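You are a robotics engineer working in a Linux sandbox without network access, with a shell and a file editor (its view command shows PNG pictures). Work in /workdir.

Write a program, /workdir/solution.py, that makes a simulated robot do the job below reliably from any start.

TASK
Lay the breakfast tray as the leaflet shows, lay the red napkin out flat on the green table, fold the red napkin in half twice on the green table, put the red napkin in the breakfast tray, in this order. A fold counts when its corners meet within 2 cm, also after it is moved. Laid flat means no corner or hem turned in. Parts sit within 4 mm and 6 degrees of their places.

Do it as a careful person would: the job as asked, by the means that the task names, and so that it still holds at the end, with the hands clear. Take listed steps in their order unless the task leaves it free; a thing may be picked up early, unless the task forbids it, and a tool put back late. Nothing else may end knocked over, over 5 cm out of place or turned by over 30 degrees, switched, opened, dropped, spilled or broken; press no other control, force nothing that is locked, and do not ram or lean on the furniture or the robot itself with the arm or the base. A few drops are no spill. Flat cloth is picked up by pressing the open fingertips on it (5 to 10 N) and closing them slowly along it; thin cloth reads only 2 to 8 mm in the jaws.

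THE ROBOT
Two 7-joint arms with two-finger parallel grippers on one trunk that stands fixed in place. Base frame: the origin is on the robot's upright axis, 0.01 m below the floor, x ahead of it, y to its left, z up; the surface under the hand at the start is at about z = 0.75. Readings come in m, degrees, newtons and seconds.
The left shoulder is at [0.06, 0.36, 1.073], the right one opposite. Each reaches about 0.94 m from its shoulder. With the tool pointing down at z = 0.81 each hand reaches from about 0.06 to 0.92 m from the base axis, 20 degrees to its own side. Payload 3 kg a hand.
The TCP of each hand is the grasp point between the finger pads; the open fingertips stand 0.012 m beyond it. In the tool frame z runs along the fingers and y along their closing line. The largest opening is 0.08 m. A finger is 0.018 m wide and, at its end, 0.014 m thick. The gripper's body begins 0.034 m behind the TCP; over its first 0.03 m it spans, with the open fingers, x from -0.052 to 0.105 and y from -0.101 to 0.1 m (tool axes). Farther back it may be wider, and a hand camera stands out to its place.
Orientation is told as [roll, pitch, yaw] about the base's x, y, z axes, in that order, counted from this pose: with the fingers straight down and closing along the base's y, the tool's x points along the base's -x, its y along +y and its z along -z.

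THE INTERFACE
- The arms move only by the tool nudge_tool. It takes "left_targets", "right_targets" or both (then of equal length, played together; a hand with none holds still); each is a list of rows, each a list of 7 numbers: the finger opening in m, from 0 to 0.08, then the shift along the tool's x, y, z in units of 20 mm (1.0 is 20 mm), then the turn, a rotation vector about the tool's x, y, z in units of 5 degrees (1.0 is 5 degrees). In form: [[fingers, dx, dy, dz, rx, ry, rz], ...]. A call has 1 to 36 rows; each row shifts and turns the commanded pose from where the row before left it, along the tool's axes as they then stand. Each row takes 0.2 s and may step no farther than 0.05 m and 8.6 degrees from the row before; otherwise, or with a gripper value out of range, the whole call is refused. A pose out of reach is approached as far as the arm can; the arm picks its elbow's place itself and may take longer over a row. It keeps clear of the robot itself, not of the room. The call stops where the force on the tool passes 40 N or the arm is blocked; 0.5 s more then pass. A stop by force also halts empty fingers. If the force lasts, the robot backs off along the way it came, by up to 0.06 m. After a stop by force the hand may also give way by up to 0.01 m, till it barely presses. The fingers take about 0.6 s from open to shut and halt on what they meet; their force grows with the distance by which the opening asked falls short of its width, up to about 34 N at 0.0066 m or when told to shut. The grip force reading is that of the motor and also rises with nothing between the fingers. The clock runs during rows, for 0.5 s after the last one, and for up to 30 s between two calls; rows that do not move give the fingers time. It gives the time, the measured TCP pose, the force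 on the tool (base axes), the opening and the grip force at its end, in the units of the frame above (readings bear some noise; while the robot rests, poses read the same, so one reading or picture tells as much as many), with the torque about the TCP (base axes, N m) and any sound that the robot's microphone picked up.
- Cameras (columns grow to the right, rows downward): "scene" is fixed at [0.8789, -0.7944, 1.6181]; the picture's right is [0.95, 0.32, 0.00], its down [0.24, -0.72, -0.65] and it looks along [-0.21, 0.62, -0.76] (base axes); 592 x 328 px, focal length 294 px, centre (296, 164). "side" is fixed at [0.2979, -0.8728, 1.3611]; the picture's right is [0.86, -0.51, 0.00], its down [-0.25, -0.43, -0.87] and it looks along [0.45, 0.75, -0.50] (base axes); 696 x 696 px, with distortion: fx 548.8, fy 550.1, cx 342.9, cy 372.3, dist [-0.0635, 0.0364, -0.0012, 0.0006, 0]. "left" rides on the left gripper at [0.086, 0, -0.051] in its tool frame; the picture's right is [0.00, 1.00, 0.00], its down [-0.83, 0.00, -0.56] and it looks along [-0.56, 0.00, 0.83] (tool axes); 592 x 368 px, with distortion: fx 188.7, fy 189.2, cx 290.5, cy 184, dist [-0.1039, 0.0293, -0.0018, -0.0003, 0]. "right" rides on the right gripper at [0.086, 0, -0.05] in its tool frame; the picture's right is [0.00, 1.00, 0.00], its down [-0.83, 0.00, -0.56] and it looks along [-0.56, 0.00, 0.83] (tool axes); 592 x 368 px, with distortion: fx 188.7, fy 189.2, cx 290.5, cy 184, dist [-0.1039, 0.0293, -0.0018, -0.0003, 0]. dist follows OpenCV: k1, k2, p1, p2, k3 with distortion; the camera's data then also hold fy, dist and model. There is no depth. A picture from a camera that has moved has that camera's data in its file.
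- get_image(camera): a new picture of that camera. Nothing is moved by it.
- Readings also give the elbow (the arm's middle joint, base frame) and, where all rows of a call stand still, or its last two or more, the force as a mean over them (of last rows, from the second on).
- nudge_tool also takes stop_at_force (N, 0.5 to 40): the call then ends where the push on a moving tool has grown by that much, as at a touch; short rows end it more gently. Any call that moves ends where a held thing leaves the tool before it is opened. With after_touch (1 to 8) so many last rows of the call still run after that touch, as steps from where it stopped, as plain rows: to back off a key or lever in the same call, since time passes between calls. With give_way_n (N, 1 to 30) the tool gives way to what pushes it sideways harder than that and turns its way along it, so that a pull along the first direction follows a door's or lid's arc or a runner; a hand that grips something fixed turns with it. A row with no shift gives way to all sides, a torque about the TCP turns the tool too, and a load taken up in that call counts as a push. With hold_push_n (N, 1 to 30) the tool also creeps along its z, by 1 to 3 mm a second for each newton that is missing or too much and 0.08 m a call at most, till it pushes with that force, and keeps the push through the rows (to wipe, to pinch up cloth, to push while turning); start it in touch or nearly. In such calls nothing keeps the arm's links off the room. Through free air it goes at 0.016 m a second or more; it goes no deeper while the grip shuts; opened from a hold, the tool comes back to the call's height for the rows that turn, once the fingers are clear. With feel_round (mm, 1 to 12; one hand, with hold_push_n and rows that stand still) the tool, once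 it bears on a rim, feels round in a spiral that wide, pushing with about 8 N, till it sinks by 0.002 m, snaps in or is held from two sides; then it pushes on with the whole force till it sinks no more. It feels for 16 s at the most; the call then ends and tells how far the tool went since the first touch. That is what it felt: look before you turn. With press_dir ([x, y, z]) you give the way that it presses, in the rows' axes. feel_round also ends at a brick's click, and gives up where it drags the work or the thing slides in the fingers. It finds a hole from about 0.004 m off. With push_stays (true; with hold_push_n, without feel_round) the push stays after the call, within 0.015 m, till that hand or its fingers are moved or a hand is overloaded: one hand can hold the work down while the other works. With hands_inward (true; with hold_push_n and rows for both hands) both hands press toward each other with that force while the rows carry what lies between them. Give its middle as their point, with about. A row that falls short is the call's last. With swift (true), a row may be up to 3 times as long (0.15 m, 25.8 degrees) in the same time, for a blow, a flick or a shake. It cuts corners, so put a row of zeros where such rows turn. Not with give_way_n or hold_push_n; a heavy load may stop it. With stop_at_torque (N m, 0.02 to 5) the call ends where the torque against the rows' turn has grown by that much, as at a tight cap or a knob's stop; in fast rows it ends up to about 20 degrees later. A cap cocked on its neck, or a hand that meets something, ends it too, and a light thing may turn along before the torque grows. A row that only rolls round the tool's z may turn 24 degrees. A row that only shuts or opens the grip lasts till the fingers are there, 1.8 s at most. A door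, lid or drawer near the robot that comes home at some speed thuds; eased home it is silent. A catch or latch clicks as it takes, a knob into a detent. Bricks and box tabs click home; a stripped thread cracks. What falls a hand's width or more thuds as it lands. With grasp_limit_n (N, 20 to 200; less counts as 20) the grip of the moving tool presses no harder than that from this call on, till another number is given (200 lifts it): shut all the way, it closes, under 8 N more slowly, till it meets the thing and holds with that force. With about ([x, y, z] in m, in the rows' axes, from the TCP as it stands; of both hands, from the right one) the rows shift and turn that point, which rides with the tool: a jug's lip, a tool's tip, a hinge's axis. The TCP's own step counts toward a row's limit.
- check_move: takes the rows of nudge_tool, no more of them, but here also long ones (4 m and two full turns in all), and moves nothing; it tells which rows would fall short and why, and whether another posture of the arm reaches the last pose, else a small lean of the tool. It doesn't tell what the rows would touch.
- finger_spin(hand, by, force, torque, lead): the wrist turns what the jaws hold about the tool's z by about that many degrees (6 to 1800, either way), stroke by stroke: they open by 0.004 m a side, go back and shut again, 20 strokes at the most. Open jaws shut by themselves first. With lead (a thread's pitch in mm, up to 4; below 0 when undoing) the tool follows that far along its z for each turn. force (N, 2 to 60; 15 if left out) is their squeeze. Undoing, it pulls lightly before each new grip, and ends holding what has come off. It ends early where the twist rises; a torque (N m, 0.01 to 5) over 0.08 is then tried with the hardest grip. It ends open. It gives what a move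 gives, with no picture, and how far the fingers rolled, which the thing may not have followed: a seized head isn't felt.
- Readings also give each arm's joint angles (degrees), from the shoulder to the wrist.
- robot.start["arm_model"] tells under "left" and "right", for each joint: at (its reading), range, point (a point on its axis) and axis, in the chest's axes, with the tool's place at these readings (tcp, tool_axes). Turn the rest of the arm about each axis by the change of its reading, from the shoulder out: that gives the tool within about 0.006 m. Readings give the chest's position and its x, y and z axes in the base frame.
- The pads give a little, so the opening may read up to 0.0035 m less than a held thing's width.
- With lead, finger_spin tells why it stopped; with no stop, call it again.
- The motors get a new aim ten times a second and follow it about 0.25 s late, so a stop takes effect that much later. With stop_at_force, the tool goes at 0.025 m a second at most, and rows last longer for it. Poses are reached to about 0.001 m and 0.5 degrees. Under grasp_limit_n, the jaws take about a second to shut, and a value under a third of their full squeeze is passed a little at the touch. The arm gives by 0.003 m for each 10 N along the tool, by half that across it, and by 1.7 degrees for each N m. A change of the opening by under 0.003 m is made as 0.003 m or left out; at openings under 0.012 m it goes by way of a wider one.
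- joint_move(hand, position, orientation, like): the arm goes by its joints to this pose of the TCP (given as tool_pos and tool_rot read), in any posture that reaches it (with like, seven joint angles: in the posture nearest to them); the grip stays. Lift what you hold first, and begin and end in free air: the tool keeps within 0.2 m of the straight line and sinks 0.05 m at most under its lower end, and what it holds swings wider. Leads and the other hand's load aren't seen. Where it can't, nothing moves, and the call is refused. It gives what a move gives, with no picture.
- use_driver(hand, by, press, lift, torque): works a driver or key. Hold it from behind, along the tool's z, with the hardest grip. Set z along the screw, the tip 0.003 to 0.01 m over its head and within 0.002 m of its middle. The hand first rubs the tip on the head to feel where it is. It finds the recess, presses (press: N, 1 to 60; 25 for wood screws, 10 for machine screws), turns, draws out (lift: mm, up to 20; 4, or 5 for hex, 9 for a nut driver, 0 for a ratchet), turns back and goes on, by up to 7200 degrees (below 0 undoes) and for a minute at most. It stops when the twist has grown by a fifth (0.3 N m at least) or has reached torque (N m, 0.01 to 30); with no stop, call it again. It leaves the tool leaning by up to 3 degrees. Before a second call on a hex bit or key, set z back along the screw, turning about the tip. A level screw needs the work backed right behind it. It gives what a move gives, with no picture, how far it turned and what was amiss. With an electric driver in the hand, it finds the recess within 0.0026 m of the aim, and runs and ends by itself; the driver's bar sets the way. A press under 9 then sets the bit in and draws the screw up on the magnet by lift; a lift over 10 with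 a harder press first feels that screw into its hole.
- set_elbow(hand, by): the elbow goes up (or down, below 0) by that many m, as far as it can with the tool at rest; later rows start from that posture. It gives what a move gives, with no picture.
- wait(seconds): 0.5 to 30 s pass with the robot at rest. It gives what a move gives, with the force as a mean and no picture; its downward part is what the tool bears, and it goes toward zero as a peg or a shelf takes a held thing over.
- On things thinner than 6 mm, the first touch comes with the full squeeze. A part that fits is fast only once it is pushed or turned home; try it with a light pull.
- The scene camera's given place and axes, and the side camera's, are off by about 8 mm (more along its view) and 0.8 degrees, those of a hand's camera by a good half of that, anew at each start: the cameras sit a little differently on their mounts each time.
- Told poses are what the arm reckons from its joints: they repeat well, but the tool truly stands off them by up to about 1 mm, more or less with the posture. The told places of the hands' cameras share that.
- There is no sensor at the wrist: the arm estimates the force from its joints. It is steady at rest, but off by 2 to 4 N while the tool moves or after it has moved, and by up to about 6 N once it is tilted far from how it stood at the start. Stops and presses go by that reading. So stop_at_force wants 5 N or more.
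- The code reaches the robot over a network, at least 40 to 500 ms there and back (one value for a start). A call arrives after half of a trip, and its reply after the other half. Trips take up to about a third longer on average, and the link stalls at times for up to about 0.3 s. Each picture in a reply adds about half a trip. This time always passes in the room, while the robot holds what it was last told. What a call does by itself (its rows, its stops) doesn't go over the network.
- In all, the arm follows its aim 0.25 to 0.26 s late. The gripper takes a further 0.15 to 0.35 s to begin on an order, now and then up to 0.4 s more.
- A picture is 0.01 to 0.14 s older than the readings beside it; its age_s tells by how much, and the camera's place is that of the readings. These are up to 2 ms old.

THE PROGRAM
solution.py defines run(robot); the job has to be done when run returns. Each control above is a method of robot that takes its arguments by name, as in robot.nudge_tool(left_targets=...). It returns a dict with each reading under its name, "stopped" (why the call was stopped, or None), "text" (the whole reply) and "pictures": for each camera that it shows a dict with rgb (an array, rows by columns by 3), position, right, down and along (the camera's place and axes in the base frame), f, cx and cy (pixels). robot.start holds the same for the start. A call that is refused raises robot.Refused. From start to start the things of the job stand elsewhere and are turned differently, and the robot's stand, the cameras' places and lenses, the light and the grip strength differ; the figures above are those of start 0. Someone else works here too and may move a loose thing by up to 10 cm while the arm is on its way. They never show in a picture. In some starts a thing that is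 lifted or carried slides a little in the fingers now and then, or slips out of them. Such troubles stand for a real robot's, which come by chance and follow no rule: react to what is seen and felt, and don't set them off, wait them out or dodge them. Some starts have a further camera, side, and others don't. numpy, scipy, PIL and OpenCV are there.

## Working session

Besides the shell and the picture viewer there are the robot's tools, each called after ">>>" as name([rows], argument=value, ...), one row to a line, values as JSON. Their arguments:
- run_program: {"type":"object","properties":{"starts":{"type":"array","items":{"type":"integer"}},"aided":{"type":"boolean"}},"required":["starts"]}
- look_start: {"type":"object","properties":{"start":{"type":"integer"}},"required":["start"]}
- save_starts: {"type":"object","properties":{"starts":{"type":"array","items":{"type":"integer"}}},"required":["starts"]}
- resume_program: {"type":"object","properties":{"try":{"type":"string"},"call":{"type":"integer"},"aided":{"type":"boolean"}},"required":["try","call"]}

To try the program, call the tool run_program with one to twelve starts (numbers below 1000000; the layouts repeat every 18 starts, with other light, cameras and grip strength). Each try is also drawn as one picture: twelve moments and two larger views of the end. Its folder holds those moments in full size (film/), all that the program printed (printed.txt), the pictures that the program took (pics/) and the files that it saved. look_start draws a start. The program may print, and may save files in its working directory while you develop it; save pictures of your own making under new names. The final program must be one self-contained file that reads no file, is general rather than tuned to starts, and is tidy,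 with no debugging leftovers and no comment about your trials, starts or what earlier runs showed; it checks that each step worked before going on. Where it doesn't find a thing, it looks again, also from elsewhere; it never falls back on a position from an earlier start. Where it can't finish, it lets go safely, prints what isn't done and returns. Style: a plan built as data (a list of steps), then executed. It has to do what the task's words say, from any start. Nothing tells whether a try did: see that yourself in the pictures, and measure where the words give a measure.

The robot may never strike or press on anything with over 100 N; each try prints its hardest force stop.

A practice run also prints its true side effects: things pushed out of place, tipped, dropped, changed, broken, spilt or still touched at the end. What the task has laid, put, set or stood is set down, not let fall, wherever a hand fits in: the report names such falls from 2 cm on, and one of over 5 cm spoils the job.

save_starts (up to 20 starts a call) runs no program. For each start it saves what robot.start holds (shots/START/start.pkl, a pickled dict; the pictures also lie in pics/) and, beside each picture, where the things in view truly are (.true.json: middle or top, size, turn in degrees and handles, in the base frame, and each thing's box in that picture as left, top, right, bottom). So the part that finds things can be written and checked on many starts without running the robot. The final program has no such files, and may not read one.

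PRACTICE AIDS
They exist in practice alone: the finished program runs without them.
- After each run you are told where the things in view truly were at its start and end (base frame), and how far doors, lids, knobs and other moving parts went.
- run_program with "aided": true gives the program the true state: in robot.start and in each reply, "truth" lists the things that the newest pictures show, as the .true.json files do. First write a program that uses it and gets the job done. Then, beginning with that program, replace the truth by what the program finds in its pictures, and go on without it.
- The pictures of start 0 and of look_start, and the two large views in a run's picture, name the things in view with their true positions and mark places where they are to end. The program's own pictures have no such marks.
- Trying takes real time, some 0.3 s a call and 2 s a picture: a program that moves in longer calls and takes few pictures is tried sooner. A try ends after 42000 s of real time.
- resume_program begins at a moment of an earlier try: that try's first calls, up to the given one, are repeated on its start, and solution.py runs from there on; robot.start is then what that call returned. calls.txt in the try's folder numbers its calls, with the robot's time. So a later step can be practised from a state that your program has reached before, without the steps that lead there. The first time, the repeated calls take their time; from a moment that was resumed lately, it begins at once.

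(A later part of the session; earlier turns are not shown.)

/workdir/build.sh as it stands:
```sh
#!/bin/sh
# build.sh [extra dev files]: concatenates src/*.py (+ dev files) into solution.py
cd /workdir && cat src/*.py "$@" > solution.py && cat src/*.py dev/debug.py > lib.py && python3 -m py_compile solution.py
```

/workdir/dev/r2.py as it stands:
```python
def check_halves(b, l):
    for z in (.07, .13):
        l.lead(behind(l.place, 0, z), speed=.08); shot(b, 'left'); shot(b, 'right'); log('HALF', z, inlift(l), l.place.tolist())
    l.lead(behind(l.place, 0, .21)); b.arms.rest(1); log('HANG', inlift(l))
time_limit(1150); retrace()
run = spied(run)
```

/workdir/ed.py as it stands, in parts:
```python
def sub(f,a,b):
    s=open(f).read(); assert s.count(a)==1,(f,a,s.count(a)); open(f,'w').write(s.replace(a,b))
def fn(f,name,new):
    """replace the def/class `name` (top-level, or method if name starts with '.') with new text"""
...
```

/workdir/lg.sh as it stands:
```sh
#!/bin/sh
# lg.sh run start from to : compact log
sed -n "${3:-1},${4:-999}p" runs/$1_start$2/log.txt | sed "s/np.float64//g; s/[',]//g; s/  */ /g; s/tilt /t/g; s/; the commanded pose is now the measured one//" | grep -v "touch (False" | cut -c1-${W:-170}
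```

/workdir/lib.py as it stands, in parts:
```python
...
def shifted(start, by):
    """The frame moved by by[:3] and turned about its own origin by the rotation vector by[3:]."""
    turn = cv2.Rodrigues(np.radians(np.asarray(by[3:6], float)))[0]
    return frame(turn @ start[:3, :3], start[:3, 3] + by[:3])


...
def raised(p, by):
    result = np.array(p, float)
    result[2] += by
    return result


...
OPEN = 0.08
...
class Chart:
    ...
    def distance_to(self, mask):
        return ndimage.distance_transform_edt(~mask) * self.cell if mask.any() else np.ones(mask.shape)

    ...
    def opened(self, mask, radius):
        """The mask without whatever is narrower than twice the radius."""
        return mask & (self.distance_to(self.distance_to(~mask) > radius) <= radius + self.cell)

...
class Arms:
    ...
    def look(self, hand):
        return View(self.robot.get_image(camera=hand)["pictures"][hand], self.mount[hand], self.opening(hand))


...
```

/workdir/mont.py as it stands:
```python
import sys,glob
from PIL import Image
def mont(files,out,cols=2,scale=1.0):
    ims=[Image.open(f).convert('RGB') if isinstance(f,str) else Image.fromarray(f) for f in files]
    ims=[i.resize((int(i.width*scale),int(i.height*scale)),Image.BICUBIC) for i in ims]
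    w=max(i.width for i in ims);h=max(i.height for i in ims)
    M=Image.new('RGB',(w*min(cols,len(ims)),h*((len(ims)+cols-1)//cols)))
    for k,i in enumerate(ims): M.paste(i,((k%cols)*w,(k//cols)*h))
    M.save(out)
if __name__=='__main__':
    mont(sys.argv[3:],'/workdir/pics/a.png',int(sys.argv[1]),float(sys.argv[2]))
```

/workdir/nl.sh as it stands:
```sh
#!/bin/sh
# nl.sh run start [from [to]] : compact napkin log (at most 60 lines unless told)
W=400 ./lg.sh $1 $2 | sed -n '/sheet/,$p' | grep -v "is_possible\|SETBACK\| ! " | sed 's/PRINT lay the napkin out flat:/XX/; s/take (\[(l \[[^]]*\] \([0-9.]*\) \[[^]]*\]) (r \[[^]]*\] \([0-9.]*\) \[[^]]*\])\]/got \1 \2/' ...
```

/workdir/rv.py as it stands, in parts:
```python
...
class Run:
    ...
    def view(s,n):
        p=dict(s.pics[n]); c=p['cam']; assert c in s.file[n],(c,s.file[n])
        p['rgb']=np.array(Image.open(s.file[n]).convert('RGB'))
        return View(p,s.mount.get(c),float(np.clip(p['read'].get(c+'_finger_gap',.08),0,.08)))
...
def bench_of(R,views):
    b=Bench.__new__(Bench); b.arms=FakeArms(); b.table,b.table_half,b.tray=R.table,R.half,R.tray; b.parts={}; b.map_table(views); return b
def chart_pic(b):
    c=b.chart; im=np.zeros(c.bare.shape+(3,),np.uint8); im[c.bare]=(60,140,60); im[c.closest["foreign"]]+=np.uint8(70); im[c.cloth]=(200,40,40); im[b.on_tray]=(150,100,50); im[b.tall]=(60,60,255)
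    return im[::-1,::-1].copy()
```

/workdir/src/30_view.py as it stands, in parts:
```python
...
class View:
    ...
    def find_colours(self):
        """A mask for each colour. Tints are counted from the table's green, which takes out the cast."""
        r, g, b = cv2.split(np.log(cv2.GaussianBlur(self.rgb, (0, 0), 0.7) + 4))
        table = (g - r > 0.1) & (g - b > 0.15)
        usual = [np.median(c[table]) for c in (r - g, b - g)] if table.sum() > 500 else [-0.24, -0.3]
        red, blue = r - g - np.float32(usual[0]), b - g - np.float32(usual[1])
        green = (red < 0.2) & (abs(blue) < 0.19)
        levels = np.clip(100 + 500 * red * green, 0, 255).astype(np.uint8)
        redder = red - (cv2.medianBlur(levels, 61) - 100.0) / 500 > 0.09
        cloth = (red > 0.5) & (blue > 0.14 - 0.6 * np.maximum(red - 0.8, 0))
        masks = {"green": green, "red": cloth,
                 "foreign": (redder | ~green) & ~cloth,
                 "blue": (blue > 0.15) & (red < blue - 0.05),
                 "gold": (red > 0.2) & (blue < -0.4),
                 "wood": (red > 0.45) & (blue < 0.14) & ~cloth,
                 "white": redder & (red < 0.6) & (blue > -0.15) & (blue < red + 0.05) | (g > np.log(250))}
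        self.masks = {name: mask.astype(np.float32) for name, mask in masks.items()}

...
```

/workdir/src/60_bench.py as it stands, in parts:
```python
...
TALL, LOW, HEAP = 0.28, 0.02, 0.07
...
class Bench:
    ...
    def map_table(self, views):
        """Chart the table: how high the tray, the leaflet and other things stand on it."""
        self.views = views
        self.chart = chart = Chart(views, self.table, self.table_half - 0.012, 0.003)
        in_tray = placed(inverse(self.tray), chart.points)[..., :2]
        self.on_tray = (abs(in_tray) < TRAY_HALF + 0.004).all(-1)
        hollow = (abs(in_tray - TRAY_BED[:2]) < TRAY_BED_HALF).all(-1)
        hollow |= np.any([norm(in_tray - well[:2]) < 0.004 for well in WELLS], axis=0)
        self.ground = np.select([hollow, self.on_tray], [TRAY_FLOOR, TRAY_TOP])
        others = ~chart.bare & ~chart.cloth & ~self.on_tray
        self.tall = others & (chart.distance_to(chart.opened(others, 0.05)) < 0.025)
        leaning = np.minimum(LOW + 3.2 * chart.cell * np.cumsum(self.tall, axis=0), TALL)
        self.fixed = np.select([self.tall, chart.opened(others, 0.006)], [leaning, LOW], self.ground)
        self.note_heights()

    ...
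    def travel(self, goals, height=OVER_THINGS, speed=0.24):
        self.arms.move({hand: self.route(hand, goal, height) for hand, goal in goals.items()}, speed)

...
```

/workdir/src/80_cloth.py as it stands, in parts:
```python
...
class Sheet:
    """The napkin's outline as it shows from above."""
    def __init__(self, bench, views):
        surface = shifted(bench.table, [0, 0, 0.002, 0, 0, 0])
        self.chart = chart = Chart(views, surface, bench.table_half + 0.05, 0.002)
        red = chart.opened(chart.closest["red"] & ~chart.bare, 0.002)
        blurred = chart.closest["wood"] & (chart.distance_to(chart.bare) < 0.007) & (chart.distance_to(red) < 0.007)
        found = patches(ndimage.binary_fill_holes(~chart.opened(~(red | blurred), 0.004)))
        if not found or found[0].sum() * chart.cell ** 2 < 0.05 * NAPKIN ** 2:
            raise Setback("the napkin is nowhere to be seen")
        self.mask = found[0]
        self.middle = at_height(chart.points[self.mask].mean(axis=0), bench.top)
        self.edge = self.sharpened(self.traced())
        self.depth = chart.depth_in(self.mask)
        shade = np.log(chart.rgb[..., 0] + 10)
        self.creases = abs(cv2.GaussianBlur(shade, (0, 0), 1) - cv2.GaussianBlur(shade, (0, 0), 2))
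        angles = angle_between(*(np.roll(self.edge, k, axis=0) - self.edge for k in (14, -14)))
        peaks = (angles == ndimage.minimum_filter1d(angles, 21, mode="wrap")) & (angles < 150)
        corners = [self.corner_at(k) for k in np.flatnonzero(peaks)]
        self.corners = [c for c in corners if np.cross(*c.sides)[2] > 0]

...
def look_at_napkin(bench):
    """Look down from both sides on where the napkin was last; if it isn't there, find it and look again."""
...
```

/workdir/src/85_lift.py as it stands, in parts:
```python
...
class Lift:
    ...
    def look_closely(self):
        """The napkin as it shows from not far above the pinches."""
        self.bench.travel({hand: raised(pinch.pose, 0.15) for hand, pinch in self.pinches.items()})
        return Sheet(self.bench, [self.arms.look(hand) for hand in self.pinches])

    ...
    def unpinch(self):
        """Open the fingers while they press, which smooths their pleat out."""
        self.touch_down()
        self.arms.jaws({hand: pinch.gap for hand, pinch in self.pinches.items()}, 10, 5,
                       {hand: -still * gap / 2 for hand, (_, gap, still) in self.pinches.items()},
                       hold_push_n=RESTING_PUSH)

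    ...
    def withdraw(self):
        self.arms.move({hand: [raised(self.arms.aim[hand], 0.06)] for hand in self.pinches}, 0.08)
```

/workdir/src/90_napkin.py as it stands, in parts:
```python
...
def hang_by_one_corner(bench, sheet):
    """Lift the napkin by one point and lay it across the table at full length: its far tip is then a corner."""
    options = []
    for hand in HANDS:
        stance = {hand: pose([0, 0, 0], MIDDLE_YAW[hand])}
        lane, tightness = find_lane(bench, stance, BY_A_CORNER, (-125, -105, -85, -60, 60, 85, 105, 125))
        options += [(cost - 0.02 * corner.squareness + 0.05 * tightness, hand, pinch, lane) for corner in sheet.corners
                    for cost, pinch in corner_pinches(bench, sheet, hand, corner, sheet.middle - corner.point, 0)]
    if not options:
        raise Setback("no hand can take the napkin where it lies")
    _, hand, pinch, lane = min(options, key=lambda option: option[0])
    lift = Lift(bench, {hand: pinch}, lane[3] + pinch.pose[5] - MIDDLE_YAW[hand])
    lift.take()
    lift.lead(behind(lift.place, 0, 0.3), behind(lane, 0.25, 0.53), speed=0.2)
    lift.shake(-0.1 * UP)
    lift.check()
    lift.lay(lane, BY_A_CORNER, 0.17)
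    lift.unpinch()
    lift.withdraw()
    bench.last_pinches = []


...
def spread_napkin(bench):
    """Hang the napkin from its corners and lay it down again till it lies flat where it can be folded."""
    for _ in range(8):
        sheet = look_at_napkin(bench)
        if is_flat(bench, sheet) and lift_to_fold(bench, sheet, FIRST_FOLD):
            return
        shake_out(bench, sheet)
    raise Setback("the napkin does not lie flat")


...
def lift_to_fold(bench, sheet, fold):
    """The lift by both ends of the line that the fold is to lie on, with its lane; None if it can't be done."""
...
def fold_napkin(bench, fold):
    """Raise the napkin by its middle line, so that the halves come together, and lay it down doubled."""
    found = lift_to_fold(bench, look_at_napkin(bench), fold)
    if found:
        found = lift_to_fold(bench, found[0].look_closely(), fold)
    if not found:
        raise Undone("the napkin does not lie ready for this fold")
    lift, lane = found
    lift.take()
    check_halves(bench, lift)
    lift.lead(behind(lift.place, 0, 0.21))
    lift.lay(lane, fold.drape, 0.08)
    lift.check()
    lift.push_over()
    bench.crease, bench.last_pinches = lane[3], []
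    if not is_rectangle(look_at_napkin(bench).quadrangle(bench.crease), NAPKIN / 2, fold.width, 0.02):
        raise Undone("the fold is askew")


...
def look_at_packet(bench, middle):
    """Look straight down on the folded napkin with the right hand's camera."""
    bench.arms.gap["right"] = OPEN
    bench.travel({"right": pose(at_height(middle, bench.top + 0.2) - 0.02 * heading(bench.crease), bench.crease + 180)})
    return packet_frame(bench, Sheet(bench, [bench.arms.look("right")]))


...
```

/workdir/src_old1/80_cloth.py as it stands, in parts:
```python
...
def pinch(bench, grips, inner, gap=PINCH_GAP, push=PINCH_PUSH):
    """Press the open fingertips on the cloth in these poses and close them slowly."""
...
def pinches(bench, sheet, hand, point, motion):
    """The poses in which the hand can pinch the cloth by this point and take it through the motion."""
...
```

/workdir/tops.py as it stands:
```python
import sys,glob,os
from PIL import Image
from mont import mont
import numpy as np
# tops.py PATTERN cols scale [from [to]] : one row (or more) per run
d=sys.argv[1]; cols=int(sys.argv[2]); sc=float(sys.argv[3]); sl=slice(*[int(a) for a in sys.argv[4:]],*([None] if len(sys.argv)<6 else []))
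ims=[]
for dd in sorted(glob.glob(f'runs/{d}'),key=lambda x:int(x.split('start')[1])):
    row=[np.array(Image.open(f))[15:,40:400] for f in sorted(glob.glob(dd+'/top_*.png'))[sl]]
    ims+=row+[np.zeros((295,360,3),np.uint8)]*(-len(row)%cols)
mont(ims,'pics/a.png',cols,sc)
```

```bash
cd /workdir && cat > t3.py <<'E'
from rv import *
ims=[]
for s in (4,10,14,16):
    R=Run(f'runs/032_start{s}'); ks=sorted(R.pics); N=[int(f[-8:-4]) for f in sorted(glob.glob(R.d+'/top_*'))]
    vs=[R.view(k) for k in [k for k in ks if k<N[0]-1][-6:-2]]
    b=bench_of(R,vs)
    h=np.clip(b.fixed*2500,0,255).astype(np.uint8)[::-1,::-1]
    ims+=[b.chart.rgb.astype(np.uint8)[::-1,::-1].copy(),chart_pic(b),np.dstack([h]*3)]
ims=[cv2.resize(i,(320,230)) for i in ims]
mont(ims,'pics/a.png',3,1)
E
python3 - <<'E'
from ed import *
sub('src/30_view.py','green = (red < 0.2) & (abs(blue) < 0.19)','green = (red < 0.2) & (abs(blue) < 0.19) & (red + blue < 0.28)')
E
./build.sh dev/debug.py dev/cd.py dev/r2.py && python3 t3.py
```

```text
(no output)
```

View /workdir/pics/a.png

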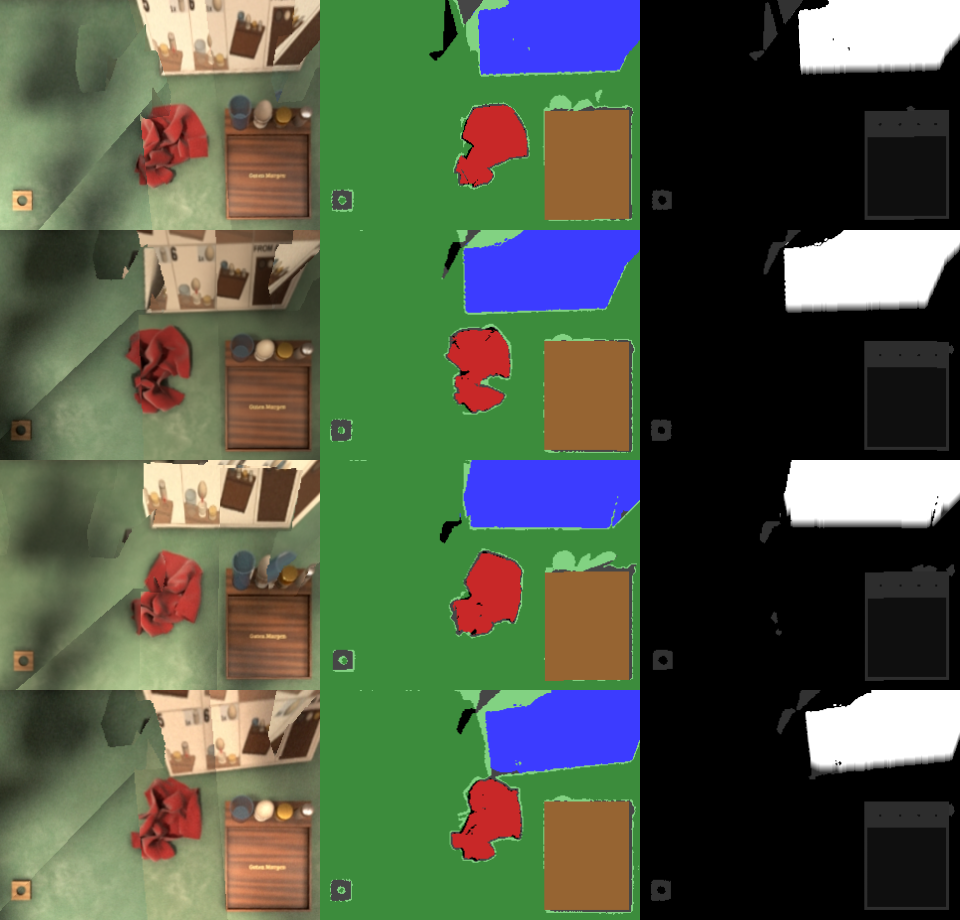

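```bash
cd /workdir && python3 - <<'E'
from ed import *
sub('src/60_bench.py','''        others = ~chart.bare & ~chart.cloth & ~self.on_tray
        self.tall = others & (chart.distance_to(chart.opened(others, 0.05)) < 0.025)
        leaning = np.minimum(LOW + 3.2 * chart.cell * np.cumsum(self.tall, axis=0), TALL)
        self.fixed = np.select([self.tall, chart.opened(others, 0.006)], [leaning, LOW], self.ground)
''','''        others = ndimage.binary_fill_holes(~chart.bare & ~chart.cloth & ~self.on_tray) & ~chart.cloth
        self.tall = others & (chart.distance_to(chart.opened(others, 0.05)) < 0.025)
        leaning = np.minimum(LOW + 3.2 * chart.cell * np.cumsum(self.tall, axis=0), TALL)
        low = chart.opened(others & chart.covered & (chart.distance_to(chart.cloth) > 0.01), 0.006)
        self.fixed = np.select([self.tall, low], [leaning, LOW], self.ground)
''')
sub('src/80_cloth.py','''        surface = shifted(bench.table, [0, 0, 0.002, 0, 0, 0])
''','''        surface = shifted(bench.table, [0, 0, 0.002, 0, 0, 0])
        self.views = views
''')
fn('src/85_lift.py','.look_closely','''    def look_closely(self, sheet):
        """The napkin's outline, measured better from not far above the pinches."""
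        self.bench.travel({hand: raised(pinch.pose, 0.15) for hand, pinch in self.pinches.items()})
        return Sheet(self.bench, sheet.views + [self.arms.look(hand) for hand in self.pinches])
''')
sub('src/90_napkin.py','''    found = lift_to_fold(bench, look_at_napkin(bench), fold)
    if found:
        found = lift_to_fold(bench, found[0].look_closely(), fold)
''','''    sheet = look_at_napkin(bench)
    found = lift_to_fold(bench, sheet, fold)
    if found:
        found = lift_to_fold(bench, found[0].look_closely(sheet), fold)
''')
sub('src/90_napkin.py','''    lift.unpinch()
    packet, length = look_at_packet(bench, bed[:3, 3])''','''    lift.unpinch()
    lift.withdraw()
    packet, length = look_at_packet(bench, bed[:3, 3])''')
sub('src/90_napkin.py','''    bench.arms.gap["right"] = OPEN
''','''    bench.arms.gap["right"], bench.napkin = OPEN, middle
''')
E
./build.sh dev/debug.py dev/cd.py dev/r2.py && python3 t1.py && OMP_NUM_THREADS=1 python3 mock.py
```

```text
4 [0.353 0.493] [(array([0.037, 0.059]), -6, np.float64(0.21)), (array([-0.305,  0.068]), 174, np.float64(0.58))] 1.1
  one [(array([0.01 , 0.311]), 60, np.float64(0.12)), (array([-0.215,  0.275]), 85, np.float64(0.65))]
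  fold [((array([-0.053,  0.041]), -51, np.float64(0.33)), np.float64(0.089)), ((array([-0.17 ,  0.203]), 129, np.float64(0.51)), np.float64(0.047))]
  fold [((array([-0.062,  0.032]), -6, np.float64(0.01)), np.float64(0.04)), ((array([-0.269,  0.023]), 174, np.float64(0.07)), np.float64(0.04))]
  gap2 [np.float64(-0.049), np.float64(-0.003), np.float64(0.036), np.float64(0.04), np.float64(0.04), np.float64(0.034)]
10 [0.353 0.493] [(array([0.037, 0.14 ]), -2, np.float64(0.6)), (array([-0.17 ,  0.275]), 178, np.float64(1.06))] 1.0
  one [(array([0.037, 0.338]), 60, np.float64(0.01)), (array([-0.143, -0.067]), -105, np.float64(0.01))]
  fold [((array([0.001, 0.095]), -47, np.float64(0.01)), np.float64(0.123)), ((array([-0.134,  0.257]), 133, np.float64(0.07)), np.float64(0.096))]
  fold [((array([-0.071,  0.14 ]), -2, np.float64(0.01)), np.float64(0.04)), ((array([-0.278,  0.149]), 178, np.float64(0.09)), np.float64(0.04))]
  gap2 [np.float64(-0.003), np.float64(0.04), np.float64(0.04), np.float64(0.04), np.float64(0.04), np.float64(0.026)]
14 [0.354 0.494] [(array([0.036, 0.076]), 2, np.float64(0.26)), (array([-0.306,  0.076]), 182, np.float64(0.44))] 1.0
  one [(array([0.036, 0.31 ]), 60, np.float64(0.05)), (array([-0.171, -0.122]), -85, np.float64(0.15))]
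  fold [((array([-0.063,  0.103]), -43, np.float64(0.36)), np.float64(0.107)), ((array([-0.171,  0.283]), 137, np.float64(0.56)), np.float64(0.068))]
  fold [((array([-0.063,  0.076]), 2, np.float64(0.0)), np.float64(0.04)), ((array([-0.27 ,  0.076]), 182, np.float64(0.04)), np.float64(0.04))]
  gap2 [np.float64(-0.027), np.float64(0.021), np.float64(0.04), np.float64(0.04), np.float64(0.036), np.float64(0.015)]
16 [0.355 0.493] [(array([0.161, 0.248]), -5, np.float64(0.22)), (array([-0.172,  0.248]), 175, np.float64(0.28))] 1.0
  one [(array([-0.19 , -0.013]), -125, np.float64(0.09)), (array([-0.118, -0.031]), -105, np.float64(0.08))]
  fold [((array([-0.028,  0.167]), -50, np.float64(0.03)), np.float64(0.121)), ((array([-0.145,  0.284]), 130, np.float64(0.07)), np.float64(0.107))]
  fold [((array([0.062, 0.257]), -5, np.float64(0.0)), np.float64(0.04)), ((array([-0.136,  0.257]), 175, np.float64(0.02)), np.float64(0.04))]
  gap2 [np.float64(-0.001), np.float64(0.04), np.float64(0.04), np.float64(0.04), np.float64(0.03), np.float64(0.009)]
[139 0s] END real 11
```

>>> run_program(starts=[1,2,3,5,7,8,11,17], aided=true)

```text
start 1: the program ran to its end; ended at 1188 s after 542 calls; force stops 4, the hardest at 51 N; side effects: none; picture: runs/034_start1/film.png
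truly, at the start (base frame, m): blue juice glass middle [0.432, -0.012, 0.784], turned -88.0 degrees; white egg cup middle [0.528, 0.131, 0.769], turned -163.0 degrees; small honey jar middle [0.364, 0.11, 0.766], turned -6.0 degrees; salt shaker middle [0.704, 0.238, 0.775], turned -78.0 degrees; white egg middle [0.684, 0.071, 0.762], turned 84.0 degrees; red napkin middle [0.61, -0.161, 0.763], its own corners [[0.535, -0.102, 0.744], [0.519, -0.187, 0.747], [0.594, -0.206, 0.767], [0.702, -0.129, 0.743]], 27% lying open; green table top [0.661, -0.168, 0.743], turned -78.0 degrees; breakfast tray top [0.546, -0.524, 0.749], turned -78.0 degrees; breakfast tray middle [0.579, -0.517, 0.752], turned -78.0 degrees; egg rest middle [0.333, 0.183, 0.75], turned -78.0 degrees
truly, at the end (base frame, m): blue juice glass middle [0.681, -0.415, 0.79], turned -87.0 degrees; white egg cup middle [0.693, -0.473, 0.775], turned 92.0 degrees; small honey jar middle [0.704, -0.528, 0.772], turned 69.0 degrees; salt shaker middle [0.716, -0.579, 0.781], turned 0.0 degrees; white egg middle [0.692, -0.473, 0.813], turned 165.0 degrees; red napkin middle [0.609, 0.124, 0.744], its own corners [[0.399, 0.281, 0.743], [0.462, -0.077, 0.761], [0.811, -0.023, 0.747], [0.727, 0.294, 0.743]], 94% lying open; green table top [0.661, -0.168, 0.743], turned -78.0 degrees; breakfast tray top [0.546, -0.524, 0.749], turned -78.0 degrees; egg rest middle [0.315, 0.196, 0.75], turned -75.0 degrees

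start 2: the program ran to its end; ended at 1156 s after 495 calls; force stops 0; side effects: none; picture: runs/034_start2/film.png
truly, at the start (base frame, m): blue juice glass middle [0.755, 0.413, 0.78], turned 133.0 degrees; white egg cup middle [0.455, 0.335, 0.765], turned -88.0 degrees; small honey jar middle [0.609, 0.254, 0.762], turned -82.0 degrees; salt shaker middle [0.509, 0.405, 0.771], turned 140.0 degrees; white egg middle [0.595, 0.382, 0.759], turned 120.0 degrees; red napkin middle [0.642, 0.093, 0.761], its own corners [[0.568, 0.149, 0.748], [0.549, 0.065, 0.745], [0.634, 0.053, 0.764], [0.702, 0.159, 0.739]], 26% lying open; green table top [0.727, 0.054, 0.739], turned -80.0 degrees; breakfast tray top [0.6, -0.297, 0.745], turned -80.0 degrees; egg rest middle [0.411, 0.416, 0.746], turned -80.0 degrees; breakfast tray leaflet middle [0.958, -0.16, 0.872], turned -77.0 degrees; breakfast tray middle [0.633, -0.291, 0.748], turned -80.0 degrees
truly, at the end (base frame, m): blue juice glass middle [0.739, -0.191, 0.786], turned 132.0 degrees; white egg cup middle [0.749, -0.252, 0.771], turned -178.0 degrees; small honey jar middle [0.758, -0.306, 0.768], turned -22.0 degrees; salt shaker middle [0.768, -0.358, 0.777], turned -163.0 degrees; white egg middle [0.749, -0.253, 0.809], turned 157.0 degrees; red napkin middle [0.602, 0.099, 0.745], its own corners [[0.729, 0.016, 0.74], [0.684, 0.315, 0.739], [0.376, 0.202, 0.74], [0.574, -0.066, 0.741]], 73% lying open; green table top [0.727, 0.054, 0.739], turned -80.0 degrees; breakfast tray top [0.6, -0.297, 0.745], turned -80.0 degrees; egg rest middle [0.411, 0.416, 0.746], turned -80.0 degrees; breakfast tray middle [0.633, -0.291, 0.748], turned -80.0 degrees

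start 3: the program ran to its end; ended at 1196 s after 534 calls; force stops 14, the hardest at 84 N; side effects: none; picture: runs/034_start3/film.png
truly, at the start (base frame, m): blue juice glass middle [0.718, 0.259, 0.786], turned -34.0 degrees; white egg cup middle [0.408, 0.208, 0.771], turned -177.0 degrees; small honey jar middle [0.521, 0.165, 0.768], turned 128.0 degrees; salt shaker middle [0.303, 0.174, 0.777], turned 156.0 degrees; white egg middle [0.591, 0.225, 0.765], turned -167.0 degrees; red napkin middle [0.551, -0.111, 0.767], its own corners [[0.526, 0.005, 0.765], [0.463, -0.12, 0.748], [0.529, -0.16, 0.769], [0.643, -0.103, 0.745]], 26% lying open; green table top [0.6, -0.063, 0.745], turned -87.0 degrees; breakfast tray top [0.432, -0.397, 0.751], turned -87.0 degrees; breakfast tray leaflet middle [0.792, -0.306, 0.877], turned -89.0 degrees; breakfast tray middle [0.466, -0.395, 0.754], turned -87.0 degrees
truly, at the end (base frame, m): blue juice glass middle [0.582, -0.31, 0.792], turned -35.0 degrees; white egg cup middle [0.586, -0.37, 0.777], turned 78.0 degrees; small honey jar middle [0.588, -0.427, 0.774], turned 174.0 degrees; salt shaker middle [0.591, -0.479, 0.783], turned -159.0 degrees; white egg middle [0.586, -0.37, 0.815], turned -149.0 degrees; red napkin middle [0.58, 0.123, 0.746], its own corners [[0.411, 0.283, 0.761], [0.407, -0.065, 0.745], [0.702, -0.058, 0.745], [0.688, 0.313, 0.749]], 89% lying open; green table top [0.6, -0.063, 0.745], turned -87.0 degrees; breakfast tray top [0.432, -0.397, 0.751], turned -87.0 degrees; breakfast tray leaflet middle [0.792, -0.306, 0.877], turned -89.0 degrees; egg rest middle [0.331, 0.334, 0.752], turned -87.0 degrees

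start 5: the program ran to its end; ended at 1278 s after 688 calls; force stops 9, the hardest at 57 N; side effects: red napkin on the floor; picture: runs/034_start5/film.png
truly, at the start (base frame, m): blue juice glass middle [0.608, 0.106, 0.788], turned 62.0 degrees; white egg cup middle [0.808, 0.169, 0.773], turned 113.0 degrees; small honey jar middle [0.694, 0.242, 0.77], turned -146.0 degrees; salt shaker middle [0.564, 0.214, 0.779], turned -49.0 degrees; white egg middle [0.412, 0.123, 0.767], turned 116.0 degrees; red napkin middle [0.566, -0.08, 0.768], its own corners [[0.534, 0.011, 0.751], [0.477, -0.071, 0.75], [0.527, -0.112, 0.773], [0.64, -0.084, 0.748]], 25% lying open; green table top [0.666, -0.147, 0.747], turned -101.0 degrees; breakfast tray top [0.422, -0.43, 0.753], turned -101.0 degrees; breakfast tray middle [0.456, -0.437, 0.756], turned -101.0 degrees; breakfast tray leaflet middle [0.816, -0.408, 0.88], turned -103.0 degrees; egg rest middle [0.5, 0.304, 0.754], turned -101.0 degrees
truly, at the end (base frame, m): blue juice glass middle [0.59, -0.382, 0.794], turned 62.0 degrees; white egg cup middle [0.578, -0.44, 0.779], turned -7.0 degrees; small honey jar middle [0.568, -0.496, 0.776], turned -116.0 degrees; salt shaker middle [0.557, -0.547, 0.785], turned -19.0 degrees; white egg middle [0.578, -0.44, 0.818], turned 139.0 degrees; red napkin middle [0.305, 0.464, 0.025], its own corners [[0.337, 0.392, 0.013], [0.293, 0.399, 0.039], [0.256, 0.498, 0.017], [0.423, 0.641, 0.022]], 22% lying open; green table top [0.666, -0.147, 0.747], turned -101.0 degrees; breakfast tray top [0.422, -0.43, 0.753], turned -101.0 degrees; breakfast tray middle [0.456, -0.437, 0.756], turned -101.0 degrees; egg rest middle [0.501, 0.304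, 0.754], turned -102.0 degrees

start 7: the program ran to its end; ended at 774 s after 392 calls; force stops 1, the hardest at 40 N; side effects: none; picture: runs/034_start7/film.png
truly, at the start (base frame, m): blue juice glass middle [0.682, 0.247, 0.79], turned -34.0 degrees; white egg cup middle [0.599, 0.129, 0.775], turned 44.0 degrees; small honey jar middle [0.743, 0.006, 0.772], turned -94.0 degrees; salt shaker middle [0.455, 0.145, 0.781], turned -88.0 degrees; white egg middle [0.517, 0.248, 0.768], turned 46.0 degrees; red napkin middle [0.606, -0.141, 0.769], its own corners [[0.62, -0.041, 0.756], [0.515, -0.115, 0.753], [0.532, -0.257, 0.749], [0.705, -0.144, 0.749]], 31% lying open; green table top [0.658, -0.129, 0.749], turned -88.0 degrees; breakfast tray top [0.488, -0.461, 0.755], turned -88.0 degrees; egg rest middle [0.391, 0.27, 0.756], turned -88.0 degrees; breakfast tray middle [0.522, -0.46, 0.758], turned -88.0 degrees
truly, at the end (base frame, m): blue juice glass middle [0.638, -0.375, 0.796], turned -35.0 degrees; white egg cup middle [0.641, -0.434, 0.781], turned -61.0 degrees; small honey jar middle [0.644, -0.491, 0.778], turned -49.0 degrees; salt shaker middle [0.646, -0.544, 0.787], turned -43.0 degrees; white egg middle [0.641, -0.434, 0.819], turned -148.0 degrees; red napkin middle [0.491, -0.468, 0.758], its own corners [[0.57, -0.388, 0.761], [0.555, -0.367, 0.755], [0.551, -0.354, 0.755], [0.549, -0.355, 0.766]], 26% lying open; green table top [0.658, -0.129, 0.749], turned -88.0 degrees; breakfast tray top [0.488, -0.461, 0.755], turned -88.0 degrees; breakfast tray middle [0.522, -0.46, 0.758], turned -88.0 degrees; egg rest middle [0.391, 0.27, 0.756], turned -88.0 degrees

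start 8: the program ran to its end; ended at 1152 s after 558 calls; force stops 4, the hardest at 47 N; side effects: none; picture: runs/034_start8/film.png
truly, at the start (base frame, m): blue juice glass middle [0.684, 0.289, 0.785], turned -95.0 degrees; white egg cup middle [0.555, 0.289, 0.77], turned -84.0 degrees; small honey jar middle [0.484, 0.188, 0.767], turned -155.0 degrees; salt shaker middle [0.777, 0.237, 0.776], turned 175.0 degrees; white egg middle [0.412, 0.022, 0.764], turned 4.0 degrees; red napkin middle [0.546, -0.047, 0.766], its own corners [[0.501, 0.039, 0.745], [0.456, -0.044, 0.751], [0.526, -0.077, 0.787], [0.648, -0.014, 0.745]], 27% lying open; green table top [0.648, -0.122, 0.744], turned -95.0 degrees; breakfast tray top [0.435, -0.429, 0.75], turned -95.0 degrees; breakfast tray middle [0.469, -0.432, 0.753], turned -95.0 degrees; egg rest middle [0.435, 0.309, 0.751], turned -95.0 degrees; breakfast tray leaflet middle [0.852, -0.369, 0.877], turned -97.0 degrees
truly, at the end (base frame, m): blue juice glass middle [0.596, -0.364, 0.791], turned -105.0 degrees; white egg cup middle [0.592, -0.423, 0.776], turned 173.0 degrees; small honey jar middle [0.587, -0.479, 0.773], turned -110.0 degrees; salt shaker middle [0.581, -0.532, 0.782], turned -141.0 degrees; white egg middle [0.592, -0.423, 0.815], turned 145.0 degrees; red napkin middle [0.553, -0.02, 0.751], its own corners [[0.43, 0.017, 0.747], [0.483, 0.093, 0.746], [0.501, 0.083, 0.745], [0.52, -0.027, 0.745]], 29% lying open; green table top [0.648, -0.122, 0.744], turned -95.0 degrees; breakfast tray top [0.435, -0.429, 0.75], turned -95.0 degrees; egg rest middle [0.435, 0.309, 0.751], turned -95.0 degrees; breakfast tray middle [0.469, -0.432, 0.753], turned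 -95.0 degrees; breakfast tray leaflet middle [0.852, -0.369, 0.877], turned -97.0 degrees

start 11: the program ran to its end; ended at 1154 s after 564 calls; force stops 4, the hardest at 50 N; side effects: none; picture: runs/034_start11/film.png
truly, at the start (base frame, m): blue juice glass middle [0.801, 0.07, 0.786], turned 138.0 degrees; white egg cup middle [0.811, 0.28, 0.771], turned 107.0 degrees; small honey jar middle [0.427, 0.091, 0.768], turned 57.0 degrees; salt shaker middle [0.62, 0.222, 0.777], turned 9.0 degrees; white egg middle [0.705, 0.186, 0.765], turned -123.0 degrees; red napkin middle [0.663, -0.043, 0.765], its own corners [[0.587, 0.032, 0.757], [0.569, -0.072, 0.748], [0.631, -0.11, 0.766], [0.745, 0.022, 0.746]], 26% lying open; green table top [0.728, -0.083, 0.745], turned -84.0 degrees; breakfast tray top [0.581, -0.427, 0.751], turned -84.0 degrees; egg rest middle [0.433, 0.296, 0.752], turned -84.0 degrees; breakfast tray middle [0.615, -0.423, 0.754], turned -84.0 degrees
truly, at the end (base frame, m): blue juice glass middle [0.727, -0.33, 0.792], turned 139.0 degrees; white egg cup middle [0.732, -0.391, 0.777], turned 111.0 degrees; small honey jar middle [0.739, -0.446, 0.774], turned 102.0 degrees; salt shaker middle [0.745, -0.498, 0.783], turned 54.0 degrees; white egg middle [0.732, -0.391, 0.815], turned 157.0 degrees; red napkin middle [0.613, -0.025, 0.749], its own corners [[0.756, 0.175, 0.746], [0.395, 0.117, 0.746], [0.557, -0.169, 0.748], [0.807, -0.137, 0.76]], 84% lying open; green table top [0.728, -0.083, 0.745], turned -84.0 degrees; breakfast tray top [0.581, -0.427, 0.751], turned -84.0 degrees; egg rest middle [0.433, 0.296, 0.752], turned -84.0 degrees; breakfast tray middle [0.615, -0.423,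 0.754], turned -84.0 degrees

start 17: the program ran to its end; ended at 972 s after 664 calls; force stops 1, the hardest at 40 N; side effects: none; picture: runs/034_start17/film.png
truly, at the start (base frame, m): blue juice glass middle [0.72, 0.231, 0.786], turned -173.0 degrees; white egg cup middle [0.794, 0.383, 0.771], turned -89.0 degrees; small honey jar middle [0.659, 0.448, 0.768], turned 91.0 degrees; salt shaker middle [0.518, 0.419, 0.777], turned 147.0 degrees; white egg middle [0.399, 0.325, 0.765], turned 119.0 degrees; red napkin middle [0.627, 0.045, 0.765], its own corners [[0.566, 0.141, 0.746], [0.538, 0.019, 0.753], [0.616, -0.046, 0.793], [0.687, 0.071, 0.746]], 29% lying open; green table top [0.757, 0.069, 0.745], turned -81.0 degrees; breakfast tray top [0.623, -0.28, 0.751], turned -81.0 degrees; egg rest middle [0.448, 0.437, 0.752], turned -81.0 degrees
truly, at the end (base frame, m): blue juice glass middle [0.766, -0.178, 0.792], turned -172.0 degrees; white egg cup middle [0.774, -0.236, 0.777], turned -176.0 degrees; small honey jar middle [0.781, -0.293, 0.774], turned 149.0 degrees; salt shaker middle [0.789, -0.342, 0.783], turned -137.0 degrees; white egg middle [0.774, -0.236, 0.816], turned 159.0 degrees; red napkin middle [0.604, 0.092, 0.747], its own corners [[0.751, 0.305, 0.746], [0.389, 0.239, 0.746], [0.455, -0.119, 0.746], [0.818, -0.051, 0.757]], 97% lying open; green table top [0.757, 0.069, 0.745], turned -81.0 degrees; breakfast tray top [0.623, -0.28, 0.751], turned -81.0 degrees; egg rest middle [0.448, 0.437, 0.752], turned -81.0 degrees
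```

```bash
cd /workdir; ./nl.sh 034 7 1 50; python3 tops.py '034_start[1237]' 7 0.55 0 14
```

```text
[177 296s] sheet [298 252 109 185] 34 ([[-36 92 7] [-144 22 4] [-132 -120 0] [45 -14 0]] 0.31 66)
[182 305s] sheet [299 246 107 192] 40 ([[-36 92 7] [-144 22 4] [-132 -120 0] [45 -14 0]] 0.31 66)
[187 328s] PINCH l gap 0.04 2.1 [-102 -93] yaw -16 lean 0 sw 7
[192 344s] lay ([65 329] 60 [2.1 80.0] [[-310 -13 0] [-292 -8 3] [6 32 5] [-331 -21 4]])
[198 354s] sheet [ 38 409 202 334] 51 ([[-89 61 0] [-85 77 3] [-9 325 2] [-94 37 4]] 0.34 27)
[204 371s] PINCH l gap 0.04 2.4 [18 294] yaw 12 lean 0 sw 12
[204 371s] PINCH r gap 0.08 3.2 [-9 19] yaw -48 lean 0 sw 12
[208 380s] stretch 0.271
[212 392s] lay ([18 158] 2 [2.4 3.2] [[-154 -206 0] [-276 140 0] [-26 153 15] [-39 -132 10]])
[216 401s] let_go_of_hem [[-166 -213 0] [-198 153 0] [10 203 1] [-25 -126 2]]
[221 411s] sheet [296 375 239 359] 16 ([[-166 -55 0] [-202 312 0] [17 360 11] [-30 37 3]] 0.69 30)
[230 433s] PINCH l gap 0.04 MISS [-188 276] yaw 6 lean 0 sw -9
[230 433s] PINCH r gap 0.04 39.5 [-158 -15] yaw 9 lean 0 sw -10
[230 433s] XX the fingers did not catch the napkin
[237 444s] sheet [301 379 236 353] 16 ([[-172 -65 0] [-210 307 0] [15 353 10] [-35 32 1]] 0.69 25)
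[243 461s] PINCH l gap 0.04 1.8 [-195 270] yaw 7 lean 0 sw -11
[243 461s] PINCH r gap 0.04 2.1 [-162 -26] yaw 7 lean 0 sw 11
[247 470s] stretch 0.258
[251 485s] lay ([-176 230] 182 [1.8 2.1] [[14 129 18] [-1 -152 7] [-292 -200 0] [-349 152 0]])
[255 494s] let_go_of_hem [[52 144 1] [51 -194 0] [-277 -194 0] [-299 164 0]]
[259 499s] sheet [343 342 355 352] 13 ([[-206 65 2] [-218 414 0] [120 423 0] [143 66 0]] 0.9 22)
[265 516s] PINCH l gap 0.04 1.8 [118 382] yaw -3 lean 0 sw 12
[265 516s] PINCH r gap 0.08 1.8 [131 91] yaw -31 lean -12 sw 4
[269 527s] stretch 0.295
[273 540s] lay ([18 158] 2 [1.8 1.8] [[-342 -151 6] [-326 220 0] [28 174 0] [3 -149 35]])
[277 548s] XX stopped in row 7 (right hand): the force on the tool passed its limit at 40 N (the readings are from after the stop)
[282 556s] sheet [338 366 355 347] 8 ([[-320 24 5] [-294 384 0] [49 363 0] [35 10 0]] 0.92 17)
[288 572s] PINCH l gap 0.04 2.1 [-275 343] yaw -1 lean 0 sw -11
[288 572s] PINCH r gap 0.04 1.8 [-306 58] yaw -1 lean 0 sw -10
[292 583s] stretch 0.258
[296 598s] lay ([-176 230] 182 [2.1 1.8] [[27 149 38] [-4 -150 7] [-343 -185 0] [-330 187 0]])
[300 606s] let_go_of_hem [[68 178 1] [40 -190 0] [-308 -179 0] [-299 190 0]]
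[305 613s] sheet [364 359 364 365] 9 ([[-225 52 3] [-208 412 0] [152 409 0] [143 40 0]] 0.96 14)
[309 616s] sheet [364 359 363 365] 9 ([[-225 52 3] [-208 412 0] [152 409 0] [143 40 0]] 0.96 14)
[313 620s] sheet [364 360 365 366] 10 ([[-225 52 3] [-208 412 0] [152 409 0] [143 40 0]] 0.96 14)
[319 637s] PINCH l gap 0.05 2.4 [-33 388] yaw -89 lean 0 sw 15
[319 637s] PINCH r gap 0.05 2.4 [-37 61] yaw 91 lean 0 sw 18
[322 638s] HALF 0.07 [[-146 -174 2] [-143 182 0] [148 183 0] [142 -183 0]] [0.6153888864677495 0.09175794241690036 0.07 1.47805562
[325 640s] HALF 0.13 [[-94 -173 3] [-92 182 0] [89 184 0] [81 -183 0]] [0.6153888864677495 0.09175794241690036 0.13 1.478055629471
[327 644s] HANG [[-20 -179 31] [-4 182 32] [-5 186 28] [-14 -179 35]]
[331 654s] lay ([-16 77] -43 [2.4 2.4] [[-167 -179 6] [-165 184 1] [-164 188 0] [-162 -187 0]])
[334 658s] push_over [[-208 -179 5] [-204 183 1] [-204 188 0] [-202 -187 0]]
[338 663s] sheet [188 370 185 376] 5 ([[-261 70 5] [-3 323 1] [1 326 0] [-262 60 0]] 0.51 16)
[341 666s] sheet [188 370 184 376] 5 ([[-261 70 5] [-3 323 1] [1 326 0] [-262 60 0]] 0.51 16)
[345 670s] sheet [180 374 179 378] 5 ([[-261 70 5] [-3 323 1] [1 326 0] [-262 60 0]] 0.51 16)
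[351 690s] PINCH l gap 0.06 5.9 [-121 182] yaw -43 lean 0 sw 13
[351 690s] PINCH r gap 0.06 5.3 [-14 75] yaw 137 lean 0 sw 17
[354 692s] HALF 0.07 [[-125 105 6] [141 92 1] [145 92 0] [-136 98 1]] [0.5872281200980093 -0.00576400551052841 0.07 47.37443370629
[357 694s] HALF 0.13 [[-73 100 3] [83 92 1] [88 92 0] [-84 93 0]] [0.5872281200980093 -0.00576400551052841 0.13 47.37443370629913]
[359 697s] HANG [[-10 97 37] [15 86 31] [13 88 25] [-6 84 26]]
```

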